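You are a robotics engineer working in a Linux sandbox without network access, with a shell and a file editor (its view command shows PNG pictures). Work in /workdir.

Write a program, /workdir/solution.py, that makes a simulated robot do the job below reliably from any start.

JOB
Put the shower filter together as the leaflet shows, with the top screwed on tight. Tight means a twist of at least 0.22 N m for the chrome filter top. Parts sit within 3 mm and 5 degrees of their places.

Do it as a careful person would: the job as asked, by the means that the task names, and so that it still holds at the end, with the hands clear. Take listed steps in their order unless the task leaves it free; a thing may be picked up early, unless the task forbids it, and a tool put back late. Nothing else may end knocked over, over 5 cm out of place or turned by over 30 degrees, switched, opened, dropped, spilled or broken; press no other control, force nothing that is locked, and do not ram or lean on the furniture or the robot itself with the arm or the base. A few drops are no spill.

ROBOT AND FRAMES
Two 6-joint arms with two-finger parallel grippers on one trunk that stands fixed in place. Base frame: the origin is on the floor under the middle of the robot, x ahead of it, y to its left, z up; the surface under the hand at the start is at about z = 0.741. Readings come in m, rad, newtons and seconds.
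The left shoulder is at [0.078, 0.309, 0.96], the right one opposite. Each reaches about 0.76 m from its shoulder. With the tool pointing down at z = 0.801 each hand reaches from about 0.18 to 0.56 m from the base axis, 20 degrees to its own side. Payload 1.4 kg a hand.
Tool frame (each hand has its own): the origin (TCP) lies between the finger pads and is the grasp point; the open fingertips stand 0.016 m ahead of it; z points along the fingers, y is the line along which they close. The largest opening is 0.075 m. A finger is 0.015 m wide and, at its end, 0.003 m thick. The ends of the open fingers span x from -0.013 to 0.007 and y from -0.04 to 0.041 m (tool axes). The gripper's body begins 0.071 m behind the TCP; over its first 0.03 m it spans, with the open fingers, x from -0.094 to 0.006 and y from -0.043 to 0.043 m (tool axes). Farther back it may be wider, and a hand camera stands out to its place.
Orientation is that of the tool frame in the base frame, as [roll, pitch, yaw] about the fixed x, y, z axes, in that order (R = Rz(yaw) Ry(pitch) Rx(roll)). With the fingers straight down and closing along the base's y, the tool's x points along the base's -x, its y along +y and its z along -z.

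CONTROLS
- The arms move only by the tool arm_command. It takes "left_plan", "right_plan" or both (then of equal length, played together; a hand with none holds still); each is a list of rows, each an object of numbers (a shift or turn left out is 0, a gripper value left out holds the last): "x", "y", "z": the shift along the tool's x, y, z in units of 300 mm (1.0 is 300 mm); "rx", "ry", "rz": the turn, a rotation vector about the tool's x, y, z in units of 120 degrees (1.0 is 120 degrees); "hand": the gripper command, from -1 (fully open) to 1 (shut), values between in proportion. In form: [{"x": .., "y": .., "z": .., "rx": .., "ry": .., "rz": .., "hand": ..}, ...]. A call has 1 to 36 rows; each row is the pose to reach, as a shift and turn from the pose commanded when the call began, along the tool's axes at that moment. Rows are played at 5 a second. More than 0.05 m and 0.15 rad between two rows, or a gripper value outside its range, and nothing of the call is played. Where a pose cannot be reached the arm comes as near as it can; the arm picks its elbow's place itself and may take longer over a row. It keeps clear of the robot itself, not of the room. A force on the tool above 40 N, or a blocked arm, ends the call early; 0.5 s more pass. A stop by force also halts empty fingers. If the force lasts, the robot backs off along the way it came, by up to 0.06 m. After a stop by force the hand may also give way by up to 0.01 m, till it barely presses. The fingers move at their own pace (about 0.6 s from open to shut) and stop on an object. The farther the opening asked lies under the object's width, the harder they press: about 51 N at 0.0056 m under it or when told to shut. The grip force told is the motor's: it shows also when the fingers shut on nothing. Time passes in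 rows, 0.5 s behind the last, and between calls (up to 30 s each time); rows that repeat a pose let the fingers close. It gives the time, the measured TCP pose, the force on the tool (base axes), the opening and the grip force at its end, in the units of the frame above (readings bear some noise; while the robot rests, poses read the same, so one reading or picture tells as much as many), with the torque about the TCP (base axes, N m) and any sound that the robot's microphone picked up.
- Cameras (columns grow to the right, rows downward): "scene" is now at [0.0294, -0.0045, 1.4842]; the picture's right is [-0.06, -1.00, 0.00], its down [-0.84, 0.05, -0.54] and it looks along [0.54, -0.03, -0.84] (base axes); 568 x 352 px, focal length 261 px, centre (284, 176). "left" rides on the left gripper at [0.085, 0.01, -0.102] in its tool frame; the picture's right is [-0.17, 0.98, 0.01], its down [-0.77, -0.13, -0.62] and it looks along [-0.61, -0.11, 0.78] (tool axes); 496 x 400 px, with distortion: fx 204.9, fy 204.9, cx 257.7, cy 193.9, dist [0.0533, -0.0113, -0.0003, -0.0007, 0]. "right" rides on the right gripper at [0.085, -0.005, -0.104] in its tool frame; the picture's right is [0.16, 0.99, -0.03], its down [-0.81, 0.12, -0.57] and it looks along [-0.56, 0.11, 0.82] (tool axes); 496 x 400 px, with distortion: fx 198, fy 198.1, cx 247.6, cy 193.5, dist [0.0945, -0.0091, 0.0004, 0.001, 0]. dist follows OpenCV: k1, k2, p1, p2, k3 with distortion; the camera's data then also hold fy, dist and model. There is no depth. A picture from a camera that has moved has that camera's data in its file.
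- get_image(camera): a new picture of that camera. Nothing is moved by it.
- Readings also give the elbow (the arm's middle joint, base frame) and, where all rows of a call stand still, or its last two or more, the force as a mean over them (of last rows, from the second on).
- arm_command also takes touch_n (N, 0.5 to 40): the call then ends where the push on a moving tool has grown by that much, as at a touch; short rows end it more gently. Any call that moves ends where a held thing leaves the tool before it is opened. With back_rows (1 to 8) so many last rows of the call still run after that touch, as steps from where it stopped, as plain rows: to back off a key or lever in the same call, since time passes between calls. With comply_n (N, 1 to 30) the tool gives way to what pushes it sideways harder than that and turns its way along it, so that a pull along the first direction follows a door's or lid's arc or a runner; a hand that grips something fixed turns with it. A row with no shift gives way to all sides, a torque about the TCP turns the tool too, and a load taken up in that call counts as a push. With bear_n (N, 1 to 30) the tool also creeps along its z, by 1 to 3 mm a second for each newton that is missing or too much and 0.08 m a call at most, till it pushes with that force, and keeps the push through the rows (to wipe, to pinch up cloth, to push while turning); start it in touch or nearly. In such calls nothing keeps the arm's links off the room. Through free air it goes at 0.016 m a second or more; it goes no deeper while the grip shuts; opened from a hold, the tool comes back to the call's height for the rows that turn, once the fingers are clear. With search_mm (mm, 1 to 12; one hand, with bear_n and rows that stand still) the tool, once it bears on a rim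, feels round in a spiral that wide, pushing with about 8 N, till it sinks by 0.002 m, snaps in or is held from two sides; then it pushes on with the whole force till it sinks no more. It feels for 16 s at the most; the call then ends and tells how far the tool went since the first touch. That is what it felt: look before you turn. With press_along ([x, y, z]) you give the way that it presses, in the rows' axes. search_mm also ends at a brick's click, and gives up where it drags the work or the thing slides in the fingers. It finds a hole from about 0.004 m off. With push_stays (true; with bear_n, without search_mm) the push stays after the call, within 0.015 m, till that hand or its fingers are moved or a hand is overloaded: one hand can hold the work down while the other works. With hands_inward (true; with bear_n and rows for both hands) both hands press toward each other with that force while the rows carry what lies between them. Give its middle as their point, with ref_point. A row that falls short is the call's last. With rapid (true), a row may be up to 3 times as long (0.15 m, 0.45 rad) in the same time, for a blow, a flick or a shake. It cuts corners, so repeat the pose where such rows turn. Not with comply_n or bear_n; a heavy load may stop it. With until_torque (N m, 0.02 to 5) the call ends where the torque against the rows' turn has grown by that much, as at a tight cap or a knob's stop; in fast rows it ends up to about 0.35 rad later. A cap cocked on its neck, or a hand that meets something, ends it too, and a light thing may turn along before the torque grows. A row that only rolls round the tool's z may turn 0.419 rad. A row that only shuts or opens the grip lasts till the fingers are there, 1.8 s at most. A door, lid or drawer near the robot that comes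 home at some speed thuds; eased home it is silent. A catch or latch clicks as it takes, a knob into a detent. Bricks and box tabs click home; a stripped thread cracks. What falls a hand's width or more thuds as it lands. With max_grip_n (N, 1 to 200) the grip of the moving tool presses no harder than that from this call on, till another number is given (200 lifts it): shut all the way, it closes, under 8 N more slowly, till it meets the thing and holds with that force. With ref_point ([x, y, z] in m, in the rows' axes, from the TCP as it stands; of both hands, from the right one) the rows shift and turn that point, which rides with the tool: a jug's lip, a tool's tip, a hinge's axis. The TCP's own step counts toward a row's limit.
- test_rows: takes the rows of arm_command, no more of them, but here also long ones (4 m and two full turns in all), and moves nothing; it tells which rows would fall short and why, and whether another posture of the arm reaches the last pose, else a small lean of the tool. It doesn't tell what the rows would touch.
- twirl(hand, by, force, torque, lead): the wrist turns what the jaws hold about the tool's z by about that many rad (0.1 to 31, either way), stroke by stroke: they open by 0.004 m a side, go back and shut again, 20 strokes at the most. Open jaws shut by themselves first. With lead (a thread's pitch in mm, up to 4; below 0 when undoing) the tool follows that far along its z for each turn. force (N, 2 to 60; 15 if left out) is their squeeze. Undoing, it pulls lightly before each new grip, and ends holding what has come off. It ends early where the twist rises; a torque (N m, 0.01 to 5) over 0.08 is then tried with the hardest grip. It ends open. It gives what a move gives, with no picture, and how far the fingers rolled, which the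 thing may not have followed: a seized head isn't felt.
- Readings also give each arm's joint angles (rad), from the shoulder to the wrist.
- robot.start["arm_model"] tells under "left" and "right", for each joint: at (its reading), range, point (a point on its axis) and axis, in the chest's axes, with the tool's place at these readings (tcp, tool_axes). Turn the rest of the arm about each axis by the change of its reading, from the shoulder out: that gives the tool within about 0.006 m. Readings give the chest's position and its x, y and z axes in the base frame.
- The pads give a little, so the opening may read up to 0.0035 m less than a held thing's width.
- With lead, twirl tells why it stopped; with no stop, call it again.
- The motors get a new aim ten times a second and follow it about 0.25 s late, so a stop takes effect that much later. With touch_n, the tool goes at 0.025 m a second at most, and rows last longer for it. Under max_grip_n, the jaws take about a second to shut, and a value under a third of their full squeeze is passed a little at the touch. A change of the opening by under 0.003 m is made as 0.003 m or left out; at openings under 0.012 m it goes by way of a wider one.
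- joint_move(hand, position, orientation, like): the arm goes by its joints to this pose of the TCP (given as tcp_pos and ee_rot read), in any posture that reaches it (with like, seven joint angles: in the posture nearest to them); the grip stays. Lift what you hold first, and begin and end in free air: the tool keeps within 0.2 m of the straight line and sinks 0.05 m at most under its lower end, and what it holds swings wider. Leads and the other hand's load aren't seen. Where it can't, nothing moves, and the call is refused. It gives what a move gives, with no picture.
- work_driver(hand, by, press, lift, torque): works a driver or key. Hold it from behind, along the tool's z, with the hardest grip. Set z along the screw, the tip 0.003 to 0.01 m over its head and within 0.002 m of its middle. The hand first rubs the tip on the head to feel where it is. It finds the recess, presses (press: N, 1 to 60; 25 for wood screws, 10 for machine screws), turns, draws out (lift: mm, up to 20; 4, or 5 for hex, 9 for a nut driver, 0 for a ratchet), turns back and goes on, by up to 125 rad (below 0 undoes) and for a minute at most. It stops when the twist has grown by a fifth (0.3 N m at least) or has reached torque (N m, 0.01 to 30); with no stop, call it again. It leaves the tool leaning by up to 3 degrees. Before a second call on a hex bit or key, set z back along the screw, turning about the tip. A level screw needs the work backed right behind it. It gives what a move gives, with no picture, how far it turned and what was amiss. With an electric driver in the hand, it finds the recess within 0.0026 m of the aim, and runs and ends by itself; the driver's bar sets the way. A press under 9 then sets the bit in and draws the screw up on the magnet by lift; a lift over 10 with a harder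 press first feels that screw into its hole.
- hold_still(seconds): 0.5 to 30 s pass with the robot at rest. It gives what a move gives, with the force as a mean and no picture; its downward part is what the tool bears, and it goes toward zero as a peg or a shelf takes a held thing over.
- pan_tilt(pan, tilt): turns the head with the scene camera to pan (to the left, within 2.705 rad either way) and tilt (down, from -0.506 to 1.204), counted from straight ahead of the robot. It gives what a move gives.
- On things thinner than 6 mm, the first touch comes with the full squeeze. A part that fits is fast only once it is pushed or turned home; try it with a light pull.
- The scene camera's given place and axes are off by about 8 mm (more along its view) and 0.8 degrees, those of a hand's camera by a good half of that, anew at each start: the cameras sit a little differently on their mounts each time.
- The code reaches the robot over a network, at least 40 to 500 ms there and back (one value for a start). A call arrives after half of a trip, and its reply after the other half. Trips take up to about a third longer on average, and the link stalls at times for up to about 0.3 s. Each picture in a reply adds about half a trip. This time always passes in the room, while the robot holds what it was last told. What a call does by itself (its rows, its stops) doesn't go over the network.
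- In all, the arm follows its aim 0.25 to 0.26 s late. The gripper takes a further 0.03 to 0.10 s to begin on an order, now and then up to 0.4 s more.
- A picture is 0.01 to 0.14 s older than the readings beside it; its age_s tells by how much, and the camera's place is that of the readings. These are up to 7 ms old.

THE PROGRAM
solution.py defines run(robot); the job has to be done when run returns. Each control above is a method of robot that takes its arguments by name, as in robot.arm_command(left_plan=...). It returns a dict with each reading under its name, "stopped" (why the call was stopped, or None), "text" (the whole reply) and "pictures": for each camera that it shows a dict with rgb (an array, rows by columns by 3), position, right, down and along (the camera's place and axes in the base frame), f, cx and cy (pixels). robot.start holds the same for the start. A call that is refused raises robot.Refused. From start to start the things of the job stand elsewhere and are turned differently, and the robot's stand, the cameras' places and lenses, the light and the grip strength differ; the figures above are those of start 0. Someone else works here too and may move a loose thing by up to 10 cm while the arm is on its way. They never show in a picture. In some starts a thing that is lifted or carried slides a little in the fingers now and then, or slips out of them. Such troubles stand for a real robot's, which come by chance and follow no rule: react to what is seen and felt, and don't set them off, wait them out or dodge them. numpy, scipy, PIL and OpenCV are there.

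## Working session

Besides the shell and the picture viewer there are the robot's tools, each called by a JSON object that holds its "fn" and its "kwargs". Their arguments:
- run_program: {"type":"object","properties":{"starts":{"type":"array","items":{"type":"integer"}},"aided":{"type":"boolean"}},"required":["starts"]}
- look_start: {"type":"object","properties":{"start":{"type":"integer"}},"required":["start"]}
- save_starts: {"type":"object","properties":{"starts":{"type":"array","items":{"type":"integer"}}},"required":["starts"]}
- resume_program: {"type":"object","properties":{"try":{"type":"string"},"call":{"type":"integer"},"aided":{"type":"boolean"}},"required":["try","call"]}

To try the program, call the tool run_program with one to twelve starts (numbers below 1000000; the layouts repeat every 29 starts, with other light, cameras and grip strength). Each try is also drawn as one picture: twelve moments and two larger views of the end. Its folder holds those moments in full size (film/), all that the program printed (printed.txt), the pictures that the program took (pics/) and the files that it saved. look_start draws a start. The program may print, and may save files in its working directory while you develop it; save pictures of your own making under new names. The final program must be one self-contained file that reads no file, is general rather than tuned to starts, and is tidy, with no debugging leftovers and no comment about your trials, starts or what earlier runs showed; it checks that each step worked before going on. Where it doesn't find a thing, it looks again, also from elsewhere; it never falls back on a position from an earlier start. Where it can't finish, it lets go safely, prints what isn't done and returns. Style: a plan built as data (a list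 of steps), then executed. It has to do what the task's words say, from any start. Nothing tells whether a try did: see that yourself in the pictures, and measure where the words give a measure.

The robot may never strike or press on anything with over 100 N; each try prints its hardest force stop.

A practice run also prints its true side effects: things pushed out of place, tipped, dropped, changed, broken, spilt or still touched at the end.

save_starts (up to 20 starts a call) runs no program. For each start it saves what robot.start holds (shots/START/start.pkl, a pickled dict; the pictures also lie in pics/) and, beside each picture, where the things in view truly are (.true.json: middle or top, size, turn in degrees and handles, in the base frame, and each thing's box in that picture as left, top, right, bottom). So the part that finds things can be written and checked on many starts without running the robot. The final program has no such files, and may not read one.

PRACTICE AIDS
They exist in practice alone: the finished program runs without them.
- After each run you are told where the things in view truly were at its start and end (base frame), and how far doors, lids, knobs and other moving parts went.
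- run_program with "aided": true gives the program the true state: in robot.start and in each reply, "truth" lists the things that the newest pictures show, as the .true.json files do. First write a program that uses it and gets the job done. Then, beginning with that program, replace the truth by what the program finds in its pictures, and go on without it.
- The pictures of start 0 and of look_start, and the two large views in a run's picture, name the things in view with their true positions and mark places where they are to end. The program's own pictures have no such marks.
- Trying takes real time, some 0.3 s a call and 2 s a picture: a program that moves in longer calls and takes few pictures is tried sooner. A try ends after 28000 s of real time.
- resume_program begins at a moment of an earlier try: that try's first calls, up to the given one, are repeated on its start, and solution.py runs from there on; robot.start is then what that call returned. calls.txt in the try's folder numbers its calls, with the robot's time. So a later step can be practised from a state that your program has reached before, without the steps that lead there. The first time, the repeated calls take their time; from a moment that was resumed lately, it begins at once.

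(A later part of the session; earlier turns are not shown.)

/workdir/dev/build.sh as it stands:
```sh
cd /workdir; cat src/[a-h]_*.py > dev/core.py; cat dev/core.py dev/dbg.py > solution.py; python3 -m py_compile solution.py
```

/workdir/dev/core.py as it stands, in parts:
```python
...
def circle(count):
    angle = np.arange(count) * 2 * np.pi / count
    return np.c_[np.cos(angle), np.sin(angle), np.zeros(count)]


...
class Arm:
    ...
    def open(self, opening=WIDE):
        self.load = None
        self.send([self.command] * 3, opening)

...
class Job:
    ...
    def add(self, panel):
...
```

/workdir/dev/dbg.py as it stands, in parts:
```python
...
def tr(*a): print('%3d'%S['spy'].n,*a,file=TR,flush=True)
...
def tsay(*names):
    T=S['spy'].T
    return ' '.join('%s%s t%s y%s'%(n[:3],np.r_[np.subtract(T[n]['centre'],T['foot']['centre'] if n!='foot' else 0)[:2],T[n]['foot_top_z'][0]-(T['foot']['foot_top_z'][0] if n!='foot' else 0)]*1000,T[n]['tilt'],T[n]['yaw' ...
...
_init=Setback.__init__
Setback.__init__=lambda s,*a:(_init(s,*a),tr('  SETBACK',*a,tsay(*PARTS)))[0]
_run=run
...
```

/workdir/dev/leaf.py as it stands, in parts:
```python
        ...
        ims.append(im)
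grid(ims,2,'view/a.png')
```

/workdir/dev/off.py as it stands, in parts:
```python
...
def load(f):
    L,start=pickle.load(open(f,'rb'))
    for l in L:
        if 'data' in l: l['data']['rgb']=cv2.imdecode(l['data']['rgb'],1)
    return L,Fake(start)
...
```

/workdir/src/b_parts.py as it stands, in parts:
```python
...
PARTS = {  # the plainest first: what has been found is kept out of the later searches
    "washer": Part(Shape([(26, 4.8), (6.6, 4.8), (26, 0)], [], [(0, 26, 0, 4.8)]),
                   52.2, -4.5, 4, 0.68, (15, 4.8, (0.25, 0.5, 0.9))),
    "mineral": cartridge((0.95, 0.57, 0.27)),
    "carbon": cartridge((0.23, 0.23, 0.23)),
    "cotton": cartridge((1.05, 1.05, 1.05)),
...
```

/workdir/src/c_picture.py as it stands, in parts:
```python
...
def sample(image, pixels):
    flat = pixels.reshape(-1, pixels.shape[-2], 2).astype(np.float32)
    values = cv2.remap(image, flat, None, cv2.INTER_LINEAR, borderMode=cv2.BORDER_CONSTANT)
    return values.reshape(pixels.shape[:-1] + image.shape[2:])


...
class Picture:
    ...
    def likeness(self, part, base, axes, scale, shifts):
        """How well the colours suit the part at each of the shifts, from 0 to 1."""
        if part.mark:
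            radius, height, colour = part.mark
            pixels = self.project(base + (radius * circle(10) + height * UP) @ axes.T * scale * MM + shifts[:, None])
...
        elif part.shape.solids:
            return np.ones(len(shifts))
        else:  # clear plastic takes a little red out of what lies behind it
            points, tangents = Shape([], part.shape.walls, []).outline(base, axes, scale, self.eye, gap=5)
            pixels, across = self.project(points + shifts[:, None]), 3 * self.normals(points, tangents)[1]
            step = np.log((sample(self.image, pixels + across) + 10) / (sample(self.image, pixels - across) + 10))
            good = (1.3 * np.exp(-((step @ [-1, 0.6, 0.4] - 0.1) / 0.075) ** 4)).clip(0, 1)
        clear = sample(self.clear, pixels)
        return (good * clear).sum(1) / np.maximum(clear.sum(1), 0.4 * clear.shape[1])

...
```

```bash
cd /workdir; cat runs/022_start6/trace.txt
cat > dev/show.py <<'E'
# show.py run  n[:name] ...   : pictures with fitted outlines (cropped on name)
import sys,pickle,cv2,numpy as np,glob
L=None;ims=[];cols=3;sz=500
for a in sys.argv[1:]:
    if a.startswith('c='): cols=int(a[2:]);continue
    if a.startswith('s='): sz=int(a[2:]);continue
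    if '_' in a: L={l['n']:l for l in pickle.load(open(glob.glob(f"runs/{a.replace('_','_start')}/log.pkl")[0],'rb'))[0]};continue
    n,_,name=a.partition(':');l=L[int(n)];im=cv2.imdecode(l['data']['rgb'],1)[...,::-1];F=l.get('fits',[])
    c=np.array(im.shape[1::-1])/2;w=im.shape[1]
    if name:
        px=np.vstack([[f for f in F if f['name'].startswith(k)][0]['px'] for k in name.split('+')]);c=(px.max(0)+px.min(0))/2;w=(px.max(0)-px.min(0)).max()*1.35
    k=sz/w*(1 if l['cam']=='scene' else -1);h=sz if name else int(sz*0.81);M=np.array([[k,0,sz/2-k*c[0]],[0,k,h/2-k*c[1]]])
    im=cv2.warpAffine(im,M,(sz,h),flags=cv2.INTER_CUBIC)
    for f in F:
        for q in f['px']@M[:,:2].T+M[:,2]: cv2.circle(im,tuple(int(v) for v in q.round()),int(abs(k)>2),(0,255,0) if f['merit']>0.55 else (0,0,255),-1)
    cv2.putText(im,n,(3,14),0,0.5,(0,0,0),3);cv2.putText(im,n,(3,14),0,0.5,(0,255,255),1);ims.append(im)
H=max(i.shape[0] for i in ims);ims=[cv2.copyMakeBorder(i,0,H-i.shape[0],0,0,0) for i in ims];cols=min(cols,len(ims))
while len(ims)%cols: ims.append(ims[0]*0)
cv2.imwrite('view/a.png',np.vstack([np.hstack(ims[i:i+cols]) for i in range(0,len(ims),cols)]))
E
```

```text
  0 STEP get the arms ready clock 0
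  6 STEP read the leaflet clock 5
  8 STEP find the parts clock 6
 10    look l was93 min103 car107 cot93 foo98 top26 she75 s0.975 
 12    look l was91 min106 car108 cot95 foo90 top36 she97 s0.970 
 14    look l min103 car103 cot94 foo84 top32 s0.969 
 16    look l was89 min107 car104 cot93 foo115 top107 she104 s0.969 
 19    look r was104 min105 car105 foo98 top110 she86 s0.965 
 21    look r was103 car109 cot91 foo93 top114 she98 s0.964 
 23    look r was101 foo87 top127 she109 s0.964 
 25    look r was100 min91 car102 cot81 foo116 top98 she71 s0.965 
 25 STEP stand the foot where both hands reach it clock 49
 25   pick foot
 27    look r was106 min99 car106 cot83 foo110 she64 s0.965 
 29    reach miss [-2.3 -1.8  0.1] trim [ 0.2  2.5 -2.5]
 30    look r min101 car105 cot87 foo108 top0 she64 s0.965 
 35    reach miss [0.6 0.3 2.2] trim [-0.9  0.8 -1.4]
 37    shut 11.0 34.2
 39    look r foo118 was93 min90 car105 cot0 she61 s0.966  load [19.8  0.5 71.2] tilt 4.2 op 11.0/T3
 39   stand
 41    look r foo114 min0 car10 cot0 she11 s0.966  load [20.1  0.4 71. ] tilt 1.3 op 11.0/T1
 43    reach miss [2.6 4.3 5. ] trim [3.9 7.3 3.9]
 46   inspect foot
 48    look r min70 car70 cot5 foo100 top0 s0.964 
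 48 STEP put in the washer clock 80
 48   pick washer
 50    look r was102 min46 car93 cot75 top106 she61 s0.967 
 51    reach miss [ 1.9 -0.7  1.8] trim [ 1.6 -0.6 -2.4]
 52    look r was31 was36 car22 cot78 top105 she68 s0.968 
 52   SETBACK the washer is no longer where it was was[ 133. -174.   14.] t0 y-64.0 min[139. 176.   7.] t0 y-120.0 car[132. 106.   7.] t0 y24.0 cot[224. 159.   7.] t0 y-134.0 foo[320.  -3. 734.] t0 y-132.0 top[ 146. -268.    7.] t0 y52.0 she[ 219. -156.    7.] t0 y-168.0
 52   recover
 56   pick washer
 59    look l was84 min104 car106 cot94 foo91 s0.968 
 62    look r was102 min9 car97 cot78 top102 she70 s0.969 
 64    reach miss [-3.3 -2.  -0.1] trim [ 0.5  0.6 -2.6]
 65    look r was23 was34 cot78 top110 she60 s0.970 
 65   SETBACK the washer is no longer where it was was[ 133. -174.   14.] t0 y-64.0 min[139. 176.   7.] t0 y-120.0 car[132. 106.   7.] t0 y24.0 cot[224. 159.   7.] t0 y-134.0 foo[320.  -3. 734.] t0 y-132.0 top[ 146. -268.    7.] t0 y52.0 she[ 219. -156.    7.] t0 y-168.0
 65   recover
 69   pick washer
 72    look l was84 min102 car106 cot94 foo91 s0.969 
 75    look r was103 car99 cot81 top98 she66 s0.969 
 77    reach miss [-3.1 -1.2 -0.4] trim [ 0.6  1.4 -2.3]
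 78    look r was32 was33 cot79 top112 she68 s0.970 
 78   SETBACK the washer is no longer where it was was[ 133. -174.   14.] t0 y-64.0 min[139. 176.   7.] t0 y-120.0 car[132. 106.   7.] t0 y24.0 cot[224. 159.   7.] t0 y-134.0 foo[320.  -3. 734.] t0 y-132.0 top[ 146. -268.    7.] t0 y52.0 she[ 219. -156.    7.] t0 y-168.0
 78 END was[ 133. -174.   14.] t0 y-64.0 min[139. 176.   7.] t0 y-120.0 car[132. 106.   7.] t0 y24.0 cot[224. 159.   7.] t0 y-134.0 foo[320.  -3. 734.] t0 y-132.0 top[ 146. -268.    7.] t0 y52.0 she[ 219. -156.    7.] t0 y-168.0 scale 0.970 true 0.990 real 149 cpu 23
```

```bash
cd /workdir; python3 dev/show.py 022_6 50:was 52:was 52 39:foo 48:foo 14:min
```

```text
(no output)
```

View /workdir/view/a.png

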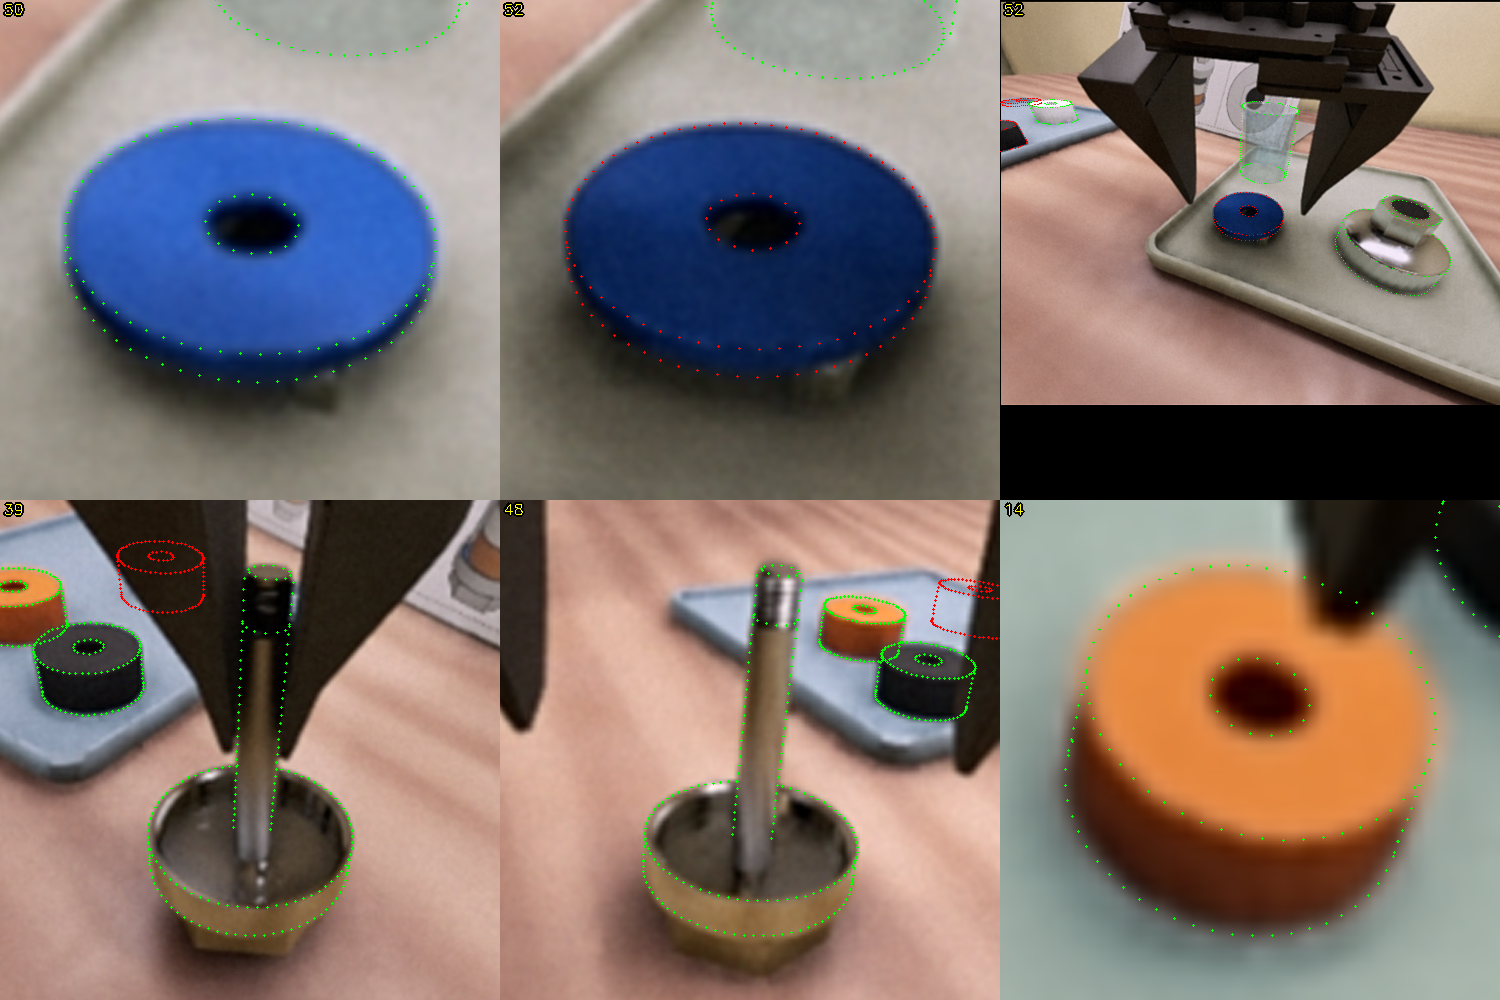

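```bash
cd /workdir; python3 - <<'E'
s=open('/workdir/src/c_picture.py').read()
s=s.replace("""            wrong = np.log((sample(self.image, pixels) / self.white + 0.25) / np.add(colour, 0.25))
            good = np.exp(-(wrong.std(-1) / 0.26) ** 6 - (wrong.mean(-1) / 0.45) ** 6)
""","""            seen = sample(self.image, pixels) / self.white
            light = (seen.mean(-1, keepdims=True) / np.mean(colour)).clip(0.5, 1.3)
            wrong = np.log((seen / light + 0.25) / np.add(colour, 0.25))
            good = np.exp(-(wrong.std(-1) / 0.26) ** 6 - (wrong.mean(-1) / 0.36) ** 6)
""")
open('/workdir/src/c_picture.py','w').write(s)
s=open('/workdir/src/b_parts.py').read()
s=s.replace("52.2, -4.5, 4","52.2, -3.5, 4")
open('/workdir/src/b_parts.py','w').write(s)
s=open('/workdir/dev/dbg.py').read()
s=s.replace("tr('  SETBACK',*a,tsay(*PARTS))","tr('  SETBACK',*a,tsay(*[n for n in PARTS if n in a[0]]))")
open('/workdir/dev/dbg.py','w').write(s)
E
sh dev/build.sh
```

```text
(no output)
```

{"fn": "run_program", "kwargs": {"starts": [6,7], "aided": true}}

```text
start 6: the program ran to its end; ended at 525 s after 334 calls; force stops 0; side effects: none; picture: runs/023_start6/film.png
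truly, at the start (base frame, m): chrome filter foot middle [0.43, -0.014, 0.786], turned -143.0 degrees; blue sealing washer middle [0.453, -0.177, 0.751], turned -64.0 degrees; mineral cartridge middle [0.459, 0.173, 0.751], turned -120.0 degrees; cotton cartridge middle [0.544, 0.156, 0.751], turned -134.0 degrees; carbon cartridge middle [0.452, 0.103, 0.751], turned 24.0 degrees; clear filter shell middle [0.539, -0.159, 0.773], turned -168.0 degrees; chrome filter top middle [0.466, -0.271, 0.759], turned 52.0 degrees; green filter tray middle [0.5, -0.229, 0.741], turned -89.0 degrees; blue cartridge tray middle [0.493, 0.171, 0.741], turned -82.0 degrees
truly, at the end (base frame, m): chrome filter foot middle [0.319, -0.003, 0.786], turned -132.0 degrees; blue sealing washer middle [0.319, -0.004, 0.756], turned -33.0 degrees; mineral cartridge middle [0.319, -0.004, 0.769], turned -153.0 degrees; cotton cartridge middle [0.319, -0.004, 0.79], turned -169.0 degrees; carbon cartridge middle [0.318, -0.004, 0.811], turned -11.0 degrees; clear filter shell middle [0.318, -0.004, 0.793], turned -141.0 degrees; chrome filter top middle [0.466, -0.271, 0.759], turned 52.0 degrees; green filter tray middle [0.5, -0.229, 0.741], turned -89.0 degrees; filter leaflet middle [0.742, 0.024, 0.86], turned -99.0 degrees; blue cartridge tray middle [0.493, 0.171, 0.741], turned -82.0 degrees
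level washer None 20.0
level mineral None 24.8
level cotton None 46.1
level carbon None 67.4
put on the shell: something is in the way of the right fingers
level shell None 24.8
put on the top: the top is no longer where it was
put on the top: the top is no longer where it was
put on the top: the top is no longer where it was
Not done: put on the top; run the top down its thread; tighten the top; stand the filter on the table; take the hands away

start 7: the program ran to its end; ended at 147 s after 81 calls; force stops 0; side effects: filter washer is still touched; picture: runs/023_start7/film.png
truly, at the start (base frame, m): chrome filter foot middle [0.466, 0.031, 0.799], turned 20.0 degrees; blue sealing washer middle [0.524, -0.093, 0.758], turned 81.0 degrees; carbon cartridge middle [0.554, 0.265, 0.76], turned -65.0 degrees; mineral cartridge middle [0.571, 0.207, 0.76], turned 34.0 degrees; cotton cartridge middle [0.503, 0.203, 0.76], turned -79.0 degrees; clear filter shell middle [0.598, -0.195, 0.784], turned -164.0 degrees; chrome filter top middle [0.519, -0.193, 0.769], turned 45.0 degrees; blue cartridge tray middle [0.559, 0.247, 0.749], turned -91.0 degrees
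truly, at the end (base frame, m): chrome filter foot middle [0.328, 0.0, 0.799], turned 4.0 degrees; blue sealing washer middle [0.396, 0.059, 0.868], turned 94.0 degrees; carbon cartridge middle [0.554, 0.265, 0.76], turned -65.0 degrees; mineral cartridge middle [0.571, 0.207, 0.76], turned 34.0 degrees; cotton cartridge middle [0.503, 0.203, 0.76], turned -79.0 degrees; clear filter shell middle [0.598, -0.195, 0.784], turned -164.0 degrees; chrome filter top middle [0.519, -0.193, 0.769], turned 45.0 degrees; blue cartridge tray middle [0.559, 0.247, 0.749], turned -91.0 degrees; green filter tray middle [0.558, -0.145, 0.749], turned -96.0 degrees; filter leaflet middle [0.814, 0.066, 0.872], turned -86.0 degrees
put in the washer: the foot is no longer where it was
put in the washer: a pose is out of reach
put in the washer: a pose is out of reach
Not done: put in the washer; put on the first cartridge; put on the second cartridge; put on the third cartridge; put on the shell; put on the top; run the top down its thread; tighten the top; stand the filter on the table; take the hands away
```

```bash
cd /workdir; sed -n '/STEP put in the washer/,$p' runs/023_start6/trace.txt | cut -c1-190; echo; sed -n '/STEP put in the washer/,$p' runs/023_start7/trace.txt | cut -c1-250
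```

```text
 48 STEP put in the washer clock 81
 48   pick washer
 50    look r was102 min49 car97 cot77 top112 she63 s0.966 
 52    reach miss [-3.4 -0.9 -0.5] trim [ 1.5 -1.7 -3. ]
 53    look r was75 cot78 top110 she60 s0.968 
 56    reach miss [-0.   0.1  0.6] trim [-1.8 -2.9 -5.7]
 58    shut 49.9 3.4
 60    look r was37 was37 car26 cot80 top109 she55 s0.969  load [-1.6  0.6 13.5] tilt 1.2 op 49.9/T1
 62    look r was82 min60 car0 cot45 foo106 she42 s0.968  load [-2.1  0.6 14.1] tilt 0.1 op 49.9/T1 est [ -2.9  -2.6 125.4] true [ -5.   -4.  126.5] ft0
 62   align
 64    look r was76 min93 car7 cot28 foo113 she16 s0.967  load [-2.1  0.4 14.3] tilt 1.5 op 49.9/T0 est [ -1.    2.6 108.5] true [ -3.    2.  109.5] ft0
 66    look r was76 min95 car23 cot47 foo114 she35 s0.967  load [-2.1  0.6 13.9] tilt 0.9 op 49.9/T2 est [  0.2   0.2 107.4] true [ -2.   -1.  108.5] ft0
 68   threaded was62 was62  load [-1.1  0.6 12.7] tilt 3.3 op 50.6/T2 est [ 0.4  0.1 88.9] true [ 0.   0.  89.5] ft0
 68   lower
 69    reach miss [-0.2  0.8  4.4] trim [-0.2 -1.1 -3.2]
 70    reach miss [ 0.5  0.3 -1.8] trim [ 0.2 -0.9 -4.7]
 71    reach miss [-0.3 -1.3 -1.1] trim [-0.1 -2.  -5.6]
 72    reach miss [-0.9 -0.7 -0.4] trim [-0.8 -2.6 -6. ]
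 73    reach miss [-0.  -0.1 -2. ] trim [-0.8 -2.7 -7.7]
 75   inspect
 77    look r min71 car76 cot6 sta118 top0 s0.966 
 77   level washer None seat 20.0 was[ 1.  0. 20.] t0 y-32.0 foo[319.  -3. 734.] t0 y-132.0
 77 STEP put on the first cartridge clock 124
 77   pick mineral
 80    look l min109 car104 cot93 top0 she88 s0.967 
 82    reach miss [-2.9  0.1 -0. ] trim [ 1.  -1.7 -2.1]
 83    look l min105 car104 cot97 she81 s0.968 
 86    reach miss [0.3 0.4 1.1] trim [-3.  -0.1 -5.4]
 88    shut 42.2 14.7
 90    look l min83 car104 cot94 she86 s0.968  load [ 3.   0.6 21.2] tilt 2.9 op 42.2/T2
 92    look l min101 car108 sta116 top65 she41 s0.968  load [ 2.1  0.6 22.5] tilt 0.6 op 42.2/T1 est [ -3.8   4.  122.3] true [ -5.    3.  122.5] ft0
 92   align
 94    look l min103 car108 sta124 top18 she61 s0.968  load [ 1.7  0.5 22.8] tilt 0.5 op 42.2/T1 est [  2.    0.4 107.3] true [  1.    0.  107.5] ft0
 96    look l min101 car109 sta123 top63 she57 s0.968  load [ 1.8  0.5 22.7] tilt 0.7 op 42.2/T0 est [  0.2  -0.9 108.2] true [  0.   -1.  108.5] ft0
 98    look l min98 car109 sta123 top72 she59 s0.968  load [ 1.9  0.6 22.7] tilt 0.2 op 42.2/T1 est [ -0.1   0.1 106.3] true [ -1.    0.  106.5] ft0
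100   threaded min100  load [ 1.9  0.5 22.6] tilt 0.2 op 42.2/T1 est [ 0.4 -0.2 89.7] true [ 0.   0.  89.5] ft0
100   lower
101    reach miss [-0.1  0.  -0.1] trim [-1.  -0.4 -4.9]
102    reach miss [0.1 0.  0.1] trim [-1.  -0.4 -4.8]
103    reach miss [-0.   0.2  0.4] trim [-1.  -0.3 -4.4]
104    reach miss [ 0.3 -0.   0.5] trim [-0.7 -0.3 -4. ]
105    reach miss [-0.1  0.1 -0.3] trim [-0.8 -0.2 -4.2]
106    reach miss [-0.1  0.4 -0.7] trim [-0.9  0.2 -4.8]
108   inspect
110    look l car105 sta116 top26 she48 s0.969 
110   level mineral None seat 24.8 min[ 1.  0. 24.] t0 y-151.0 foo[319.  -3. 734.] t0 y-132.0
110 STEP put on the second cartridge clock 177
110   pick cotton
112    look l car99 cot97 she108 s0.969 
114    reach miss [-1.2  0.9  1. ] trim [ 1.6  2.9 -3.1]
115    look l car95 cot96 she25 s0.971 
118    reach miss [-1.1 -0.6  0.6] trim [-2.3  2.6 -7.3]
120    shut 43.1 14.1
122    look l cot90 car96 she12 s0.971  load [ 3.8  0.7 19.3] tilt 3.4 op 43.1/T2
124    look l cot79 car107 sta125 top37 she32 s0.971  load [ 2.8  0.6 20.6] tilt 1.2 op 43.1/T1 est [  2.3   0.7 121.7] true [  2.   -1.  121.5] ft0
124   align
126    look l cot69 cot69 car108 sta127 top18 she53 s0.972  load [ 2.   0.9 21.6] tilt 1.1 op 43.1/T1 est [  3.8  -0.3 108. ] true [  3.   -1.  108.5] ft0
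128    look l cot65 cot65 car108 sta128 top67 she53 s0.972  load [ 2.2  0.6 21.2] tilt 1.0 op 43.1/T0 est [ -0.1  -0.7 108.2] true [  0.   -1.  108.5] ft0
130   threaded cot73 cot73  load [ 2.5  0.7 21. ] tilt 0.3 op 43.1/T1 est [-0.3  0.3 88.7] true [ 0.   0.  88.5] ft0
130   lower
131    reach miss [0.3 0.  0.2] trim [-1.6 -0.1 -5.8]
132    reach miss [ 0.6 -0.2  1. ] trim [-1.1 -0.3 -5. ]
133    reach miss [0.3 0.  1. ] trim [-0.9 -0.3 -4.1]
134    reach miss [ 0.2 -0.1 -1. ] trim [-0.7 -0.4 -5. ]
136   inspect
138    look l car105 sta118 top45 she45 s0.972 
138   level cotton None seat 46.1 cot[ 1.  0. 45.] t0 y-166.0 foo[319.  -3. 734.] t0 y-132.0
138 STEP put on the third cartridge clock 220
138   pick carbon
140    look l car102 sta85 top105 she53 s0.972 
142    reach miss [-1.1  1.1  0.8] trim [ 2.9  1.6 -1.9]
143    look l car90 top99 she64 s0.972 
147    reach miss [ 0.  -0.5  1. ] trim [-1.5  0.8 -4.2]
149    shut 42.5 14.4
151    look l car50 car50 top90 she92 s0.971  load [ 3.6  0.6 23.5] tilt 1.3 op 42.5/T2
153    look l car92 sta121 top59 she49 s0.971  load [ 3.5  0.6 23.5] tilt 0.8 op 42.5/T2 est [  0.2   1.5 122.3] true [ -1.    1.  123.5] ft0
153   align
155    look l car89 sta126 top64 she56 s0.972  load [ 3.4  0.5 23.6] tilt 0.8 op 42.5/T1 est [  1.7  -0.5 108.8] true [  1.   -1.  109.5] ft0
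157    look l car90 sta126 top74 she62 s0.972  load [ 3.4  0.6 23.7] tilt 0.5 op 42.5/T1 est [  0.4   0.1 106.6] true [  0.    0.  107.5] ft0
159   threaded car96  load [ 3.2  0.6 23.9] tilt 0.6 op 42.5/T1 est [ 1.1 -1.1 90.5] true [ 0.  -1.  91.5] ft0
159   lower
160    reach miss [-0.3  0.6 -0.2] trim [-1.1 -0.1 -4.7]
161    reach miss [-0.2  0.6 -0.6] trim [-1.3  0.4 -5.2]
163   inspect
165    look l sta122 top28 she49 s0.972 
165   level carbon None seat 67.4 car[ 0.  0. 66.] t0 y0.0 foo[319.  -3. 734.] t0 y-132.0
165 STEP put on the shell clock 260
165   pick shell
168    look r top101 she71 s0.972 
170    reach miss [-1.8 -0.8 -0.8] trim [ 0.9  2.1 -4.1]
171    look r sta0 she83 s0.971 
176    reach miss [2.3 0.3 3.7] trim [ 1.4 -0.7  0.9]
176   SETBACK something is in the way of the right fingers 
176   recover
180   pick shell
182    look r top100 she81 s0.971 
184    reach miss [-3.  -1.2 -1. ] trim [ 1.2 -0.9 -4.1]
185    look r sta0 she75 s0.971 
190    reach miss [0.3 0.  2.1] trim [-1.2 -1.8 -2.1]
192    shut 51.5 9.9
194    look r she77 sta0 s0.971  load [12.6  1.2 53.4] tilt 2.8 op 51.5/T2
196    look r she47 she51 sta137 s0.971  load [-7.2  0.5 56.8] tilt 28.1 op 51.5/T2 est [ 12.2  13.7 124. ] true [ -3.   -2.  121.5] ft0
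196   align
198    look r she37 she108 sta102 s0.972  load [12.   1.1 55. ] tilt 29.6 op 51.5/T27 est [-10.9  -7.1  97.8] true [-2.   1.  96.5] ft0
200    look r she56 she63 sta127 s0.972  load [10.6  0.2 64. ] tilt 8.7 op 51.5/T3 est [ 2.4 -0.1 82.5] true [-5.  -7.  93.5] ft0
202    look r she63 she72 sta139 s0.972  load [15.1  0.3 61.3] tilt 13.6 op 51.5/T6 est [-3.4 -3.7 93.4] true [ -3.   -3.  103.5] ft0
204    look r she40 she58 sta132 s0.972  load [14.3  0.9 71.3] tilt 6.8 op 51.5/T8 est [ 3.8  4.3 82.9] true [ -6.   -7.  100.5] ft0
206    look r she66 she69 sta127 s0.973  load [15.   0.  75.2] tilt 5.3 op 51.5/T15 est [ 1.7  0.4 87.8] true [-14.  -16.  106.5] ft0
210    look r she75 sta131 s0.972  load [ 0.3  0.5 63.9] tilt 20.2 op 51.5/T19 est [  0.4   0.1 110.5] true [-20.  -23.  110.5] ft0
210   align
212    look r she61 she63 sta125 s0.973  load [10.9  0.6 61.7] tilt 4.7 op 51.5/T1 est [-6.5 -7.3 90.5] true [-11.  -12.   99.5] ft0
214    look r she53 she57 sta137 s0.973  load [16.1  1.3 58.8] tilt 14.5 op 51.5/T6 est [-3.9 -0.3 94.5] true [ -2.    1.  102.5] ft0
216    look r she51 she53 sta128 s0.973  load [16.6  1.9 66.7] tilt 9.3 op 51.5/T9 est [ 4.5  2.8 84.1] true [-3.  -6.  98.5] ft0
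218    look r she65 she79 sta123 top0 s0.973  load [-3.2  1.5 62.7] tilt 24.9 op 51.5/T18 est [  9.7  11.1 105.9] true [-12.  -13.  103.5] ft0
220    look r she55 she80 sta123 s0.973  load [ 6.8  0.7 45.8] tilt 3.0 op 51.5/T7 est [ -6.1  -8.7 107.7] true [ -8.  -10.  100.5] ft0
224    look r she50 she124 sta132 s0.973  load [ 8.3 -0.7 54.8] tilt 5.6 op 51.3/T4 est [ 0.3 -0.8 84.9] true [ 0.   1.  86.5] ft0
224   align
226    look r she89 sta128 s0.973  load [ 8.9 -0.1 52.8] tilt 1.5 op 51.3/T2 est [-3.3  0.8 94.5] true [-5.   0.  94.5] ft0
228    look r she86 sta127 s0.973  load [ 8.8 -0.8 51.9] tilt 3.0 op 51.3/T3 est [-0.5 -2.5 91.7] true [-3.  -2.  91.5] ft0
230    look r she96 sta132 s0.973  load [ 8.9 -0.8 51.6] tilt 0.4 op 51.3/T1 est [-0.4 -2.9 92.6] true [-1.  -2.  92.5] ft0
232    look r she100 sta133 s0.973  load [ 8.9 -0.7 51.7] tilt 0.5 op 51.3/T1 est [-0.7 -0.1 92.8] true [-2.   0.  92.5] ft0
234    look r she90 sta130 s0.973  load [ 9.2 -0.6 51.2] tilt 0.5 op 51.3/T1 est [-1.4 -1.7 92.2] true [-2.  -1.  91.5] ft0
238    look r she80 sta132 s0.974  load [ 2.7 -1.4 47.5] tilt 6.3 op 51.3/T2 est [ -0.4  -2.4 103. ] true [-5.  -4.  96.5] ft0
238   align
240    look r she94 sta136 s0.974  load [ 6.9  0.  51.7] tilt 3.0 op 51.3/T6 est [-3.5 -1.6 91.3] true [-3.   0.  90.5] ft0
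242    look r she56 she87 sta134 s0.974  load [ 5.9 -0.3 51.9] tilt 5.9 op 51.3/T2 est [-2.2  2.5 88.1] true [-3.   4.  87.5] ft0
244    look r she71 she88 sta132 s0.974  load [ 5.2 -0.5 63.5] tilt 1.2 op 51.0/T6 est [ 4.2  2.3 80.6] true [-2.  -1.  91.5] ft0
246    look r she83 sta131 s0.974  load [ 5.5 -0.6 60.8] tilt 3.3 op 51.0/T8 est [-0.7 -0.5 94.1] true [ -7.   -4.  101.5] ft0
250    look r she89 sta133 s0.974  load [ 3.9  0.  52.8] tilt 2.2 op 51.0/T5 est [ -2.8  -5.4 104.9] true [ -6.   -7.  104.5] ft0
250   align
252    look r she85 sta135 s0.974  load [ 3.  -0.1 55. ] tilt 2.1 op 51.0/T4 est [ 3.7  5.2 89.9] true [ 0.   3.  92.5] ft0
254    look r she93 sta140 s0.974  load [ 3.   0.1 52.8] tilt 2.2 op 51.0/T3 est [ 3.5  1.1 93.5] true [ 0.   0.  93.5] ft0
256    look r she89 sta134 s0.975  load [ 2.9  0.  53. ] tilt 0.6 op 51.0/T3 est [ 1.2  4.  92.8] true [-1.   4.  93.5] ft0
258    look r she102 sta139 s0.975  load [ 2.5 -0.3 53.6] tilt 0.7 op 51.0/T3 est [ 3.7  2.4 91.7] true [ 0.   2.  92.5] ft0
260    look r she93 sta139 s0.975  load [ 2.9  0.  52.8] tilt 0.3 op 51.0/T2 est [ 2.8  2.7 92.2] true [ 0.   2.  92.5] ft0
264    look r she95 sta133 s0.975  load [ 3.1 -0.1 53.3] tilt 4.8 op 51.0/T3 est [-0.6 -2.5 96.3] true [-2.  -2.  96.5] ft0
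264   align
266    look r she83 sta125 s0.975  load [ 5.9 -0.1 53.6] tilt 0.7 op 51.0/T5 est [-5.1 -3.8 89. ] true [-7.  -3.  90.5] ft0
268    look r she87 sta131 s0.975  load [ 3.8  0.  52.8] tilt 0.2 op 51.0/T5 est [-0.4 -1.5 94.1] true [-4.  -3.  94.5] ft0
270    look r she90 sta125 s0.975  load [ 3.4 -0.9 56.4] tilt 2.6 op 51.0/T5 est [-1.1 -2.4 86.9] true [-6.  -4.  90.5] ft0
272    look r she91 sta132 s0.975  load [ 3.8 -0.  52.8] tilt 2.1 op 51.0/T5 est [-3.1 -3.6 96.7] true [-6.  -6.  97.5] ft0
274    look r she83 sta129 s0.975  load [ 4.2  0.1 52.5] tilt 0.9 op 51.0/T5 est [-4.2 -1.2 93.2] true [-7.  -2.  93.5] ft0
276   threaded she97  load [-1.2 -1.  48.4] tilt 4.4 op 51.0/T7 est [ 2.8  2.1 80.2] true [-4.  -2.  75.5] ft0
276   lower
277    reach miss [-3.  -1.3  2.8] trim [-1.4 -3.5 -4.2]
278    reach miss [-2.6 -2.  -3.2] trim [-3.6 -5.2 -6.9]
279    reach miss [-2.7 -2.2 -2.1] trim [-5.9 -7.1 -8.8]
280    reach miss [-1.1 -1.4  0.2] trim [-6.9 -8.3 -8.5]
281    reach miss [-2.3 -2.4 -6.8] trim [ -8.8 -10.4 -14.3]
282    reach miss [-1.2 -2.7 -6.1] trim [ -9.9 -12.7 -16. ]
283    reach miss [-1.8 -1.1 -5.9] trim [-11.4 -13.6 -16. ]
284    reach miss [-2.6 -1.7 -5.9] trim [-13.5 -15.  -16. ]
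285    reach miss [-3.1 -3.3 -5.6] trim [-16. -16. -16.]
286    reach miss [-2.7 -4.5 -5.4] trim [-16. -16. -16.]
287    reach miss [-1.2 -4.1 -5.4] trim [-16. -16. -16.]
289   inspect
291    look r sta95 top0 s0.975 
291   level shell None seat 24.8 she[-1. -1. 24.] t3 y-141.0 foo[319.  -3. 734.] t0 y-132.0
291 STEP put on the top clock 438
291   pick top
293    look r top101 s0.975 
295    reach miss [-3.4 -1.1 -0.9] trim [ 1.4 -2.1 -2.7]
296    look r top45 top44 s0.975 
296   SETBACK the top is no longer where it was top[ 147. -268.    7.] t0 y52.0
296   recover
300   pick top
303    look l sta102 top23 s0.975 
305    look l top37 s0.975 
307    look l sta106 top38 s0.975 
310    look r sta108 top108 s0.975 
312    look r top101 s0.975 
314    reach miss [-0.8 -0.2  0.7] trim [ 2.5 -0.8 -1.9]
315    look r top45 top43 s0.975 
315   SETBACK the top is no longer where it was top[ 147. -268.    7.] t0 y52.0
315   recover
319   pick top
322    look l sta101 top22 s0.975 
324    look l top35 s0.975 
326    look l sta108 top27 s0.975 
329    look r sta105 top111 s0.975 
331    look r top94 s0.975 
333    reach miss [-2.4 -1.1 -0.3] trim [ 1.8 -1.3 -2.5]
334    look r top33 top39 s0.975 
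334   SETBACK the top is no longer where it was top[ 147. -268.    7.] t0 y52.0
334 END was[ 0. -1. 19.] t0 y-33.0 min[ 0. -1. 24.] t0 y-153.0 car[-1. -1. 66.] t0 y-11.0 cot[ 0. -1. 45.] t0 y-169.0 foo[319.  -3. 734.] t0 y-132.0 top[ 147. -268.    7.] t0 y52.0 she[-1. -

 49 STEP put in the washer clock 91
 49   pick washer
 52    look r was96 min87 car64 cot78 top109 she60 s1.065 
 53    reach miss [0.9 2.9 0.6] trim [ 0.8  2.4 -3.5]
 54    look r was91 min85 car55 cot27 top4 she41 s1.064 
 57    reach miss [ 0.3 -0.1  1.2] trim [ 1.6  3.6 -3. ]
 59    shut 55.1 5.1
 61    look r was66 was66 min88 car56 cot51 top0 she59 s1.063  load [-1.5  0.6 15.8] tilt 0.7 op 55.1/T1
 63    look r was81 min82 car63 cot50 foo111 s1.062  load [-1.6  0.5 15.8] tilt 1.0 op 55.1/T3 est [ -3.6   0.2 131.5] true [ -7.   -3.  132.5] ft0
 63   align
 65    look r was85 min83 car58 cot42 foo115 s1.059  load [-1.6  0.5 15.7] tilt 0.5 op 55.1/T1 est [ -0.4   2.2 118.4] true [ -4.   -1.  119.5] ft0
 67    look r was82 min84 car60 cot48 foo109 s1.058  load [-1.4  0.6 15.3] tilt 0.3 op 55.1/T1 est [ -0.2  -0.3 118. ] true [ -4.   -3.  118.5] ft0
 71    look r was85 min83 car75 cot0 foo102 s1.057  load [-0.5  0.3  9.9] tilt 44.3 op 55.4/T44 est [ -4.5  -7.  131.5] true [ -6.   -6.  129.5] ft0
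 71   align
 73    look r was5 was21 min0 car0 cot0 foo76 s1.059  load [-0.5  0.3  9.9] tilt 21.1 op 52.8/T23
 75    look r was27 was69 min98 car97 cot83 foo25 s1.060  load [ 6.6  0.4 19.1] tilt 4.7 op 52.8/T10
 75   SETBACK the foot is no longer where it was foo[328.   0. 743.] t0 y4.0
 75   recover
 78   > left hand out of reach, approached as far as the arm can: row 12 (row 12: the arm would meet the other arm; short by 0.014 m and 0.035 rad)
 78   SETBACK a pose is out of reach 
 78   recover
 81   > left hand out of reach, approached as far as the arm can: row 2 (row 2: the arm would meet the other arm; short by 0.022 m and 0.052 rad)
 81   SETBACK a pose is out of reach 
 81 END was[ 64.  64. 118.] t10 y95.0 min[243. 207.   6.] t0 y34.0 car[226. 265.   6.] t0 y-65.0 cot[175. 203.   6.] t0 y-79.0 foo[328.   0. 743.] t0 y4.0 top[ 191. -193.    6.] t0 y45.0 she[ 270. -195.    6.] t0 y-164.0 scale 1.060 true 1.077 real 1
```

```bash
cd /workdir; python3 dev/show.py c=4 s=420 023_7 67:was 023_6 66:was 60:was 296:top 194:she 196:she+sta 232:she+sta 165:sta 77:sta 291:sta 151:car 128:cot
```

```text
(no output)
```

View /workdir/view/a.png

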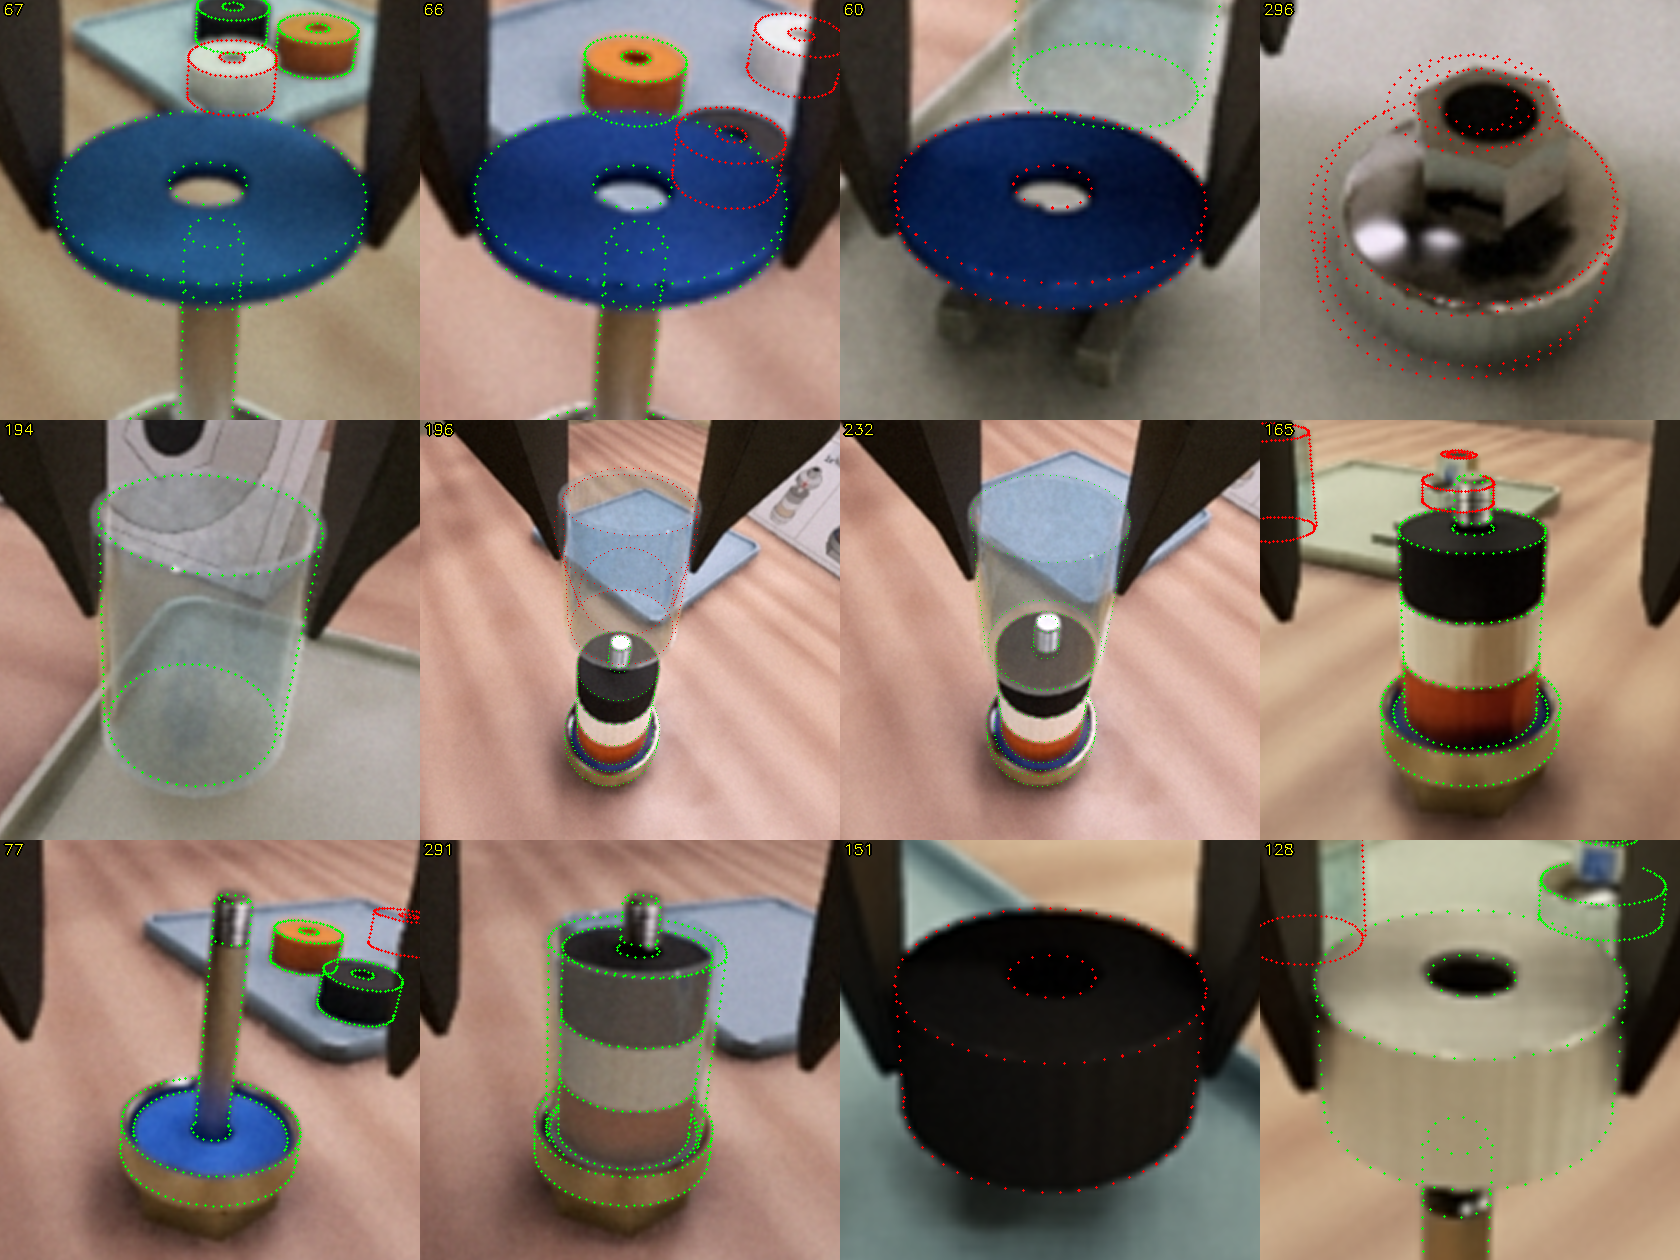

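```bash
cd /workdir; cat > /tmp/z.py <<'E'
import pickle,cv2,numpy as np
ims=[]
for run,ns in (('023_start6',(182,185,194,196,232)),('023_start7',(52,))):
  L={l['n']:l for l in pickle.load(open(f'runs/{run}/log.pkl','rb'))[0]}
  for n in ns:
    l=L[n];im=cv2.imdecode(l['data']['rgb'],1)[...,::-1];px=[f for f in l['fits'] if f['name']=='shell'][0]['px'];c=(px.max(0)+px.min(0))/2;w=(px.max(0)-px.min(0)).max()*1.3;sz=520
    if n==196: w*=1.15;c[1]-=8
    k=-sz/w;im=cv2.warpAffine(im,np.array([[k,0,sz/2-k*c[0]],[0,k,sz/2-k*c[1]]]),(sz,sz),flags=cv2.INTER_CUBIC).astype(float)
    b=cv2.GaussianBlur(im,(0,0),25);ims.append(np.uint8(np.clip(b+(im-b)*2.5,0,255)))
cv2.imwrite('view/a.png',np.vstack([np.hstack(ims[:3]),np.hstack(ims[3:])]))
E
python3 /tmp/z.py
```

```text
(no output)
```

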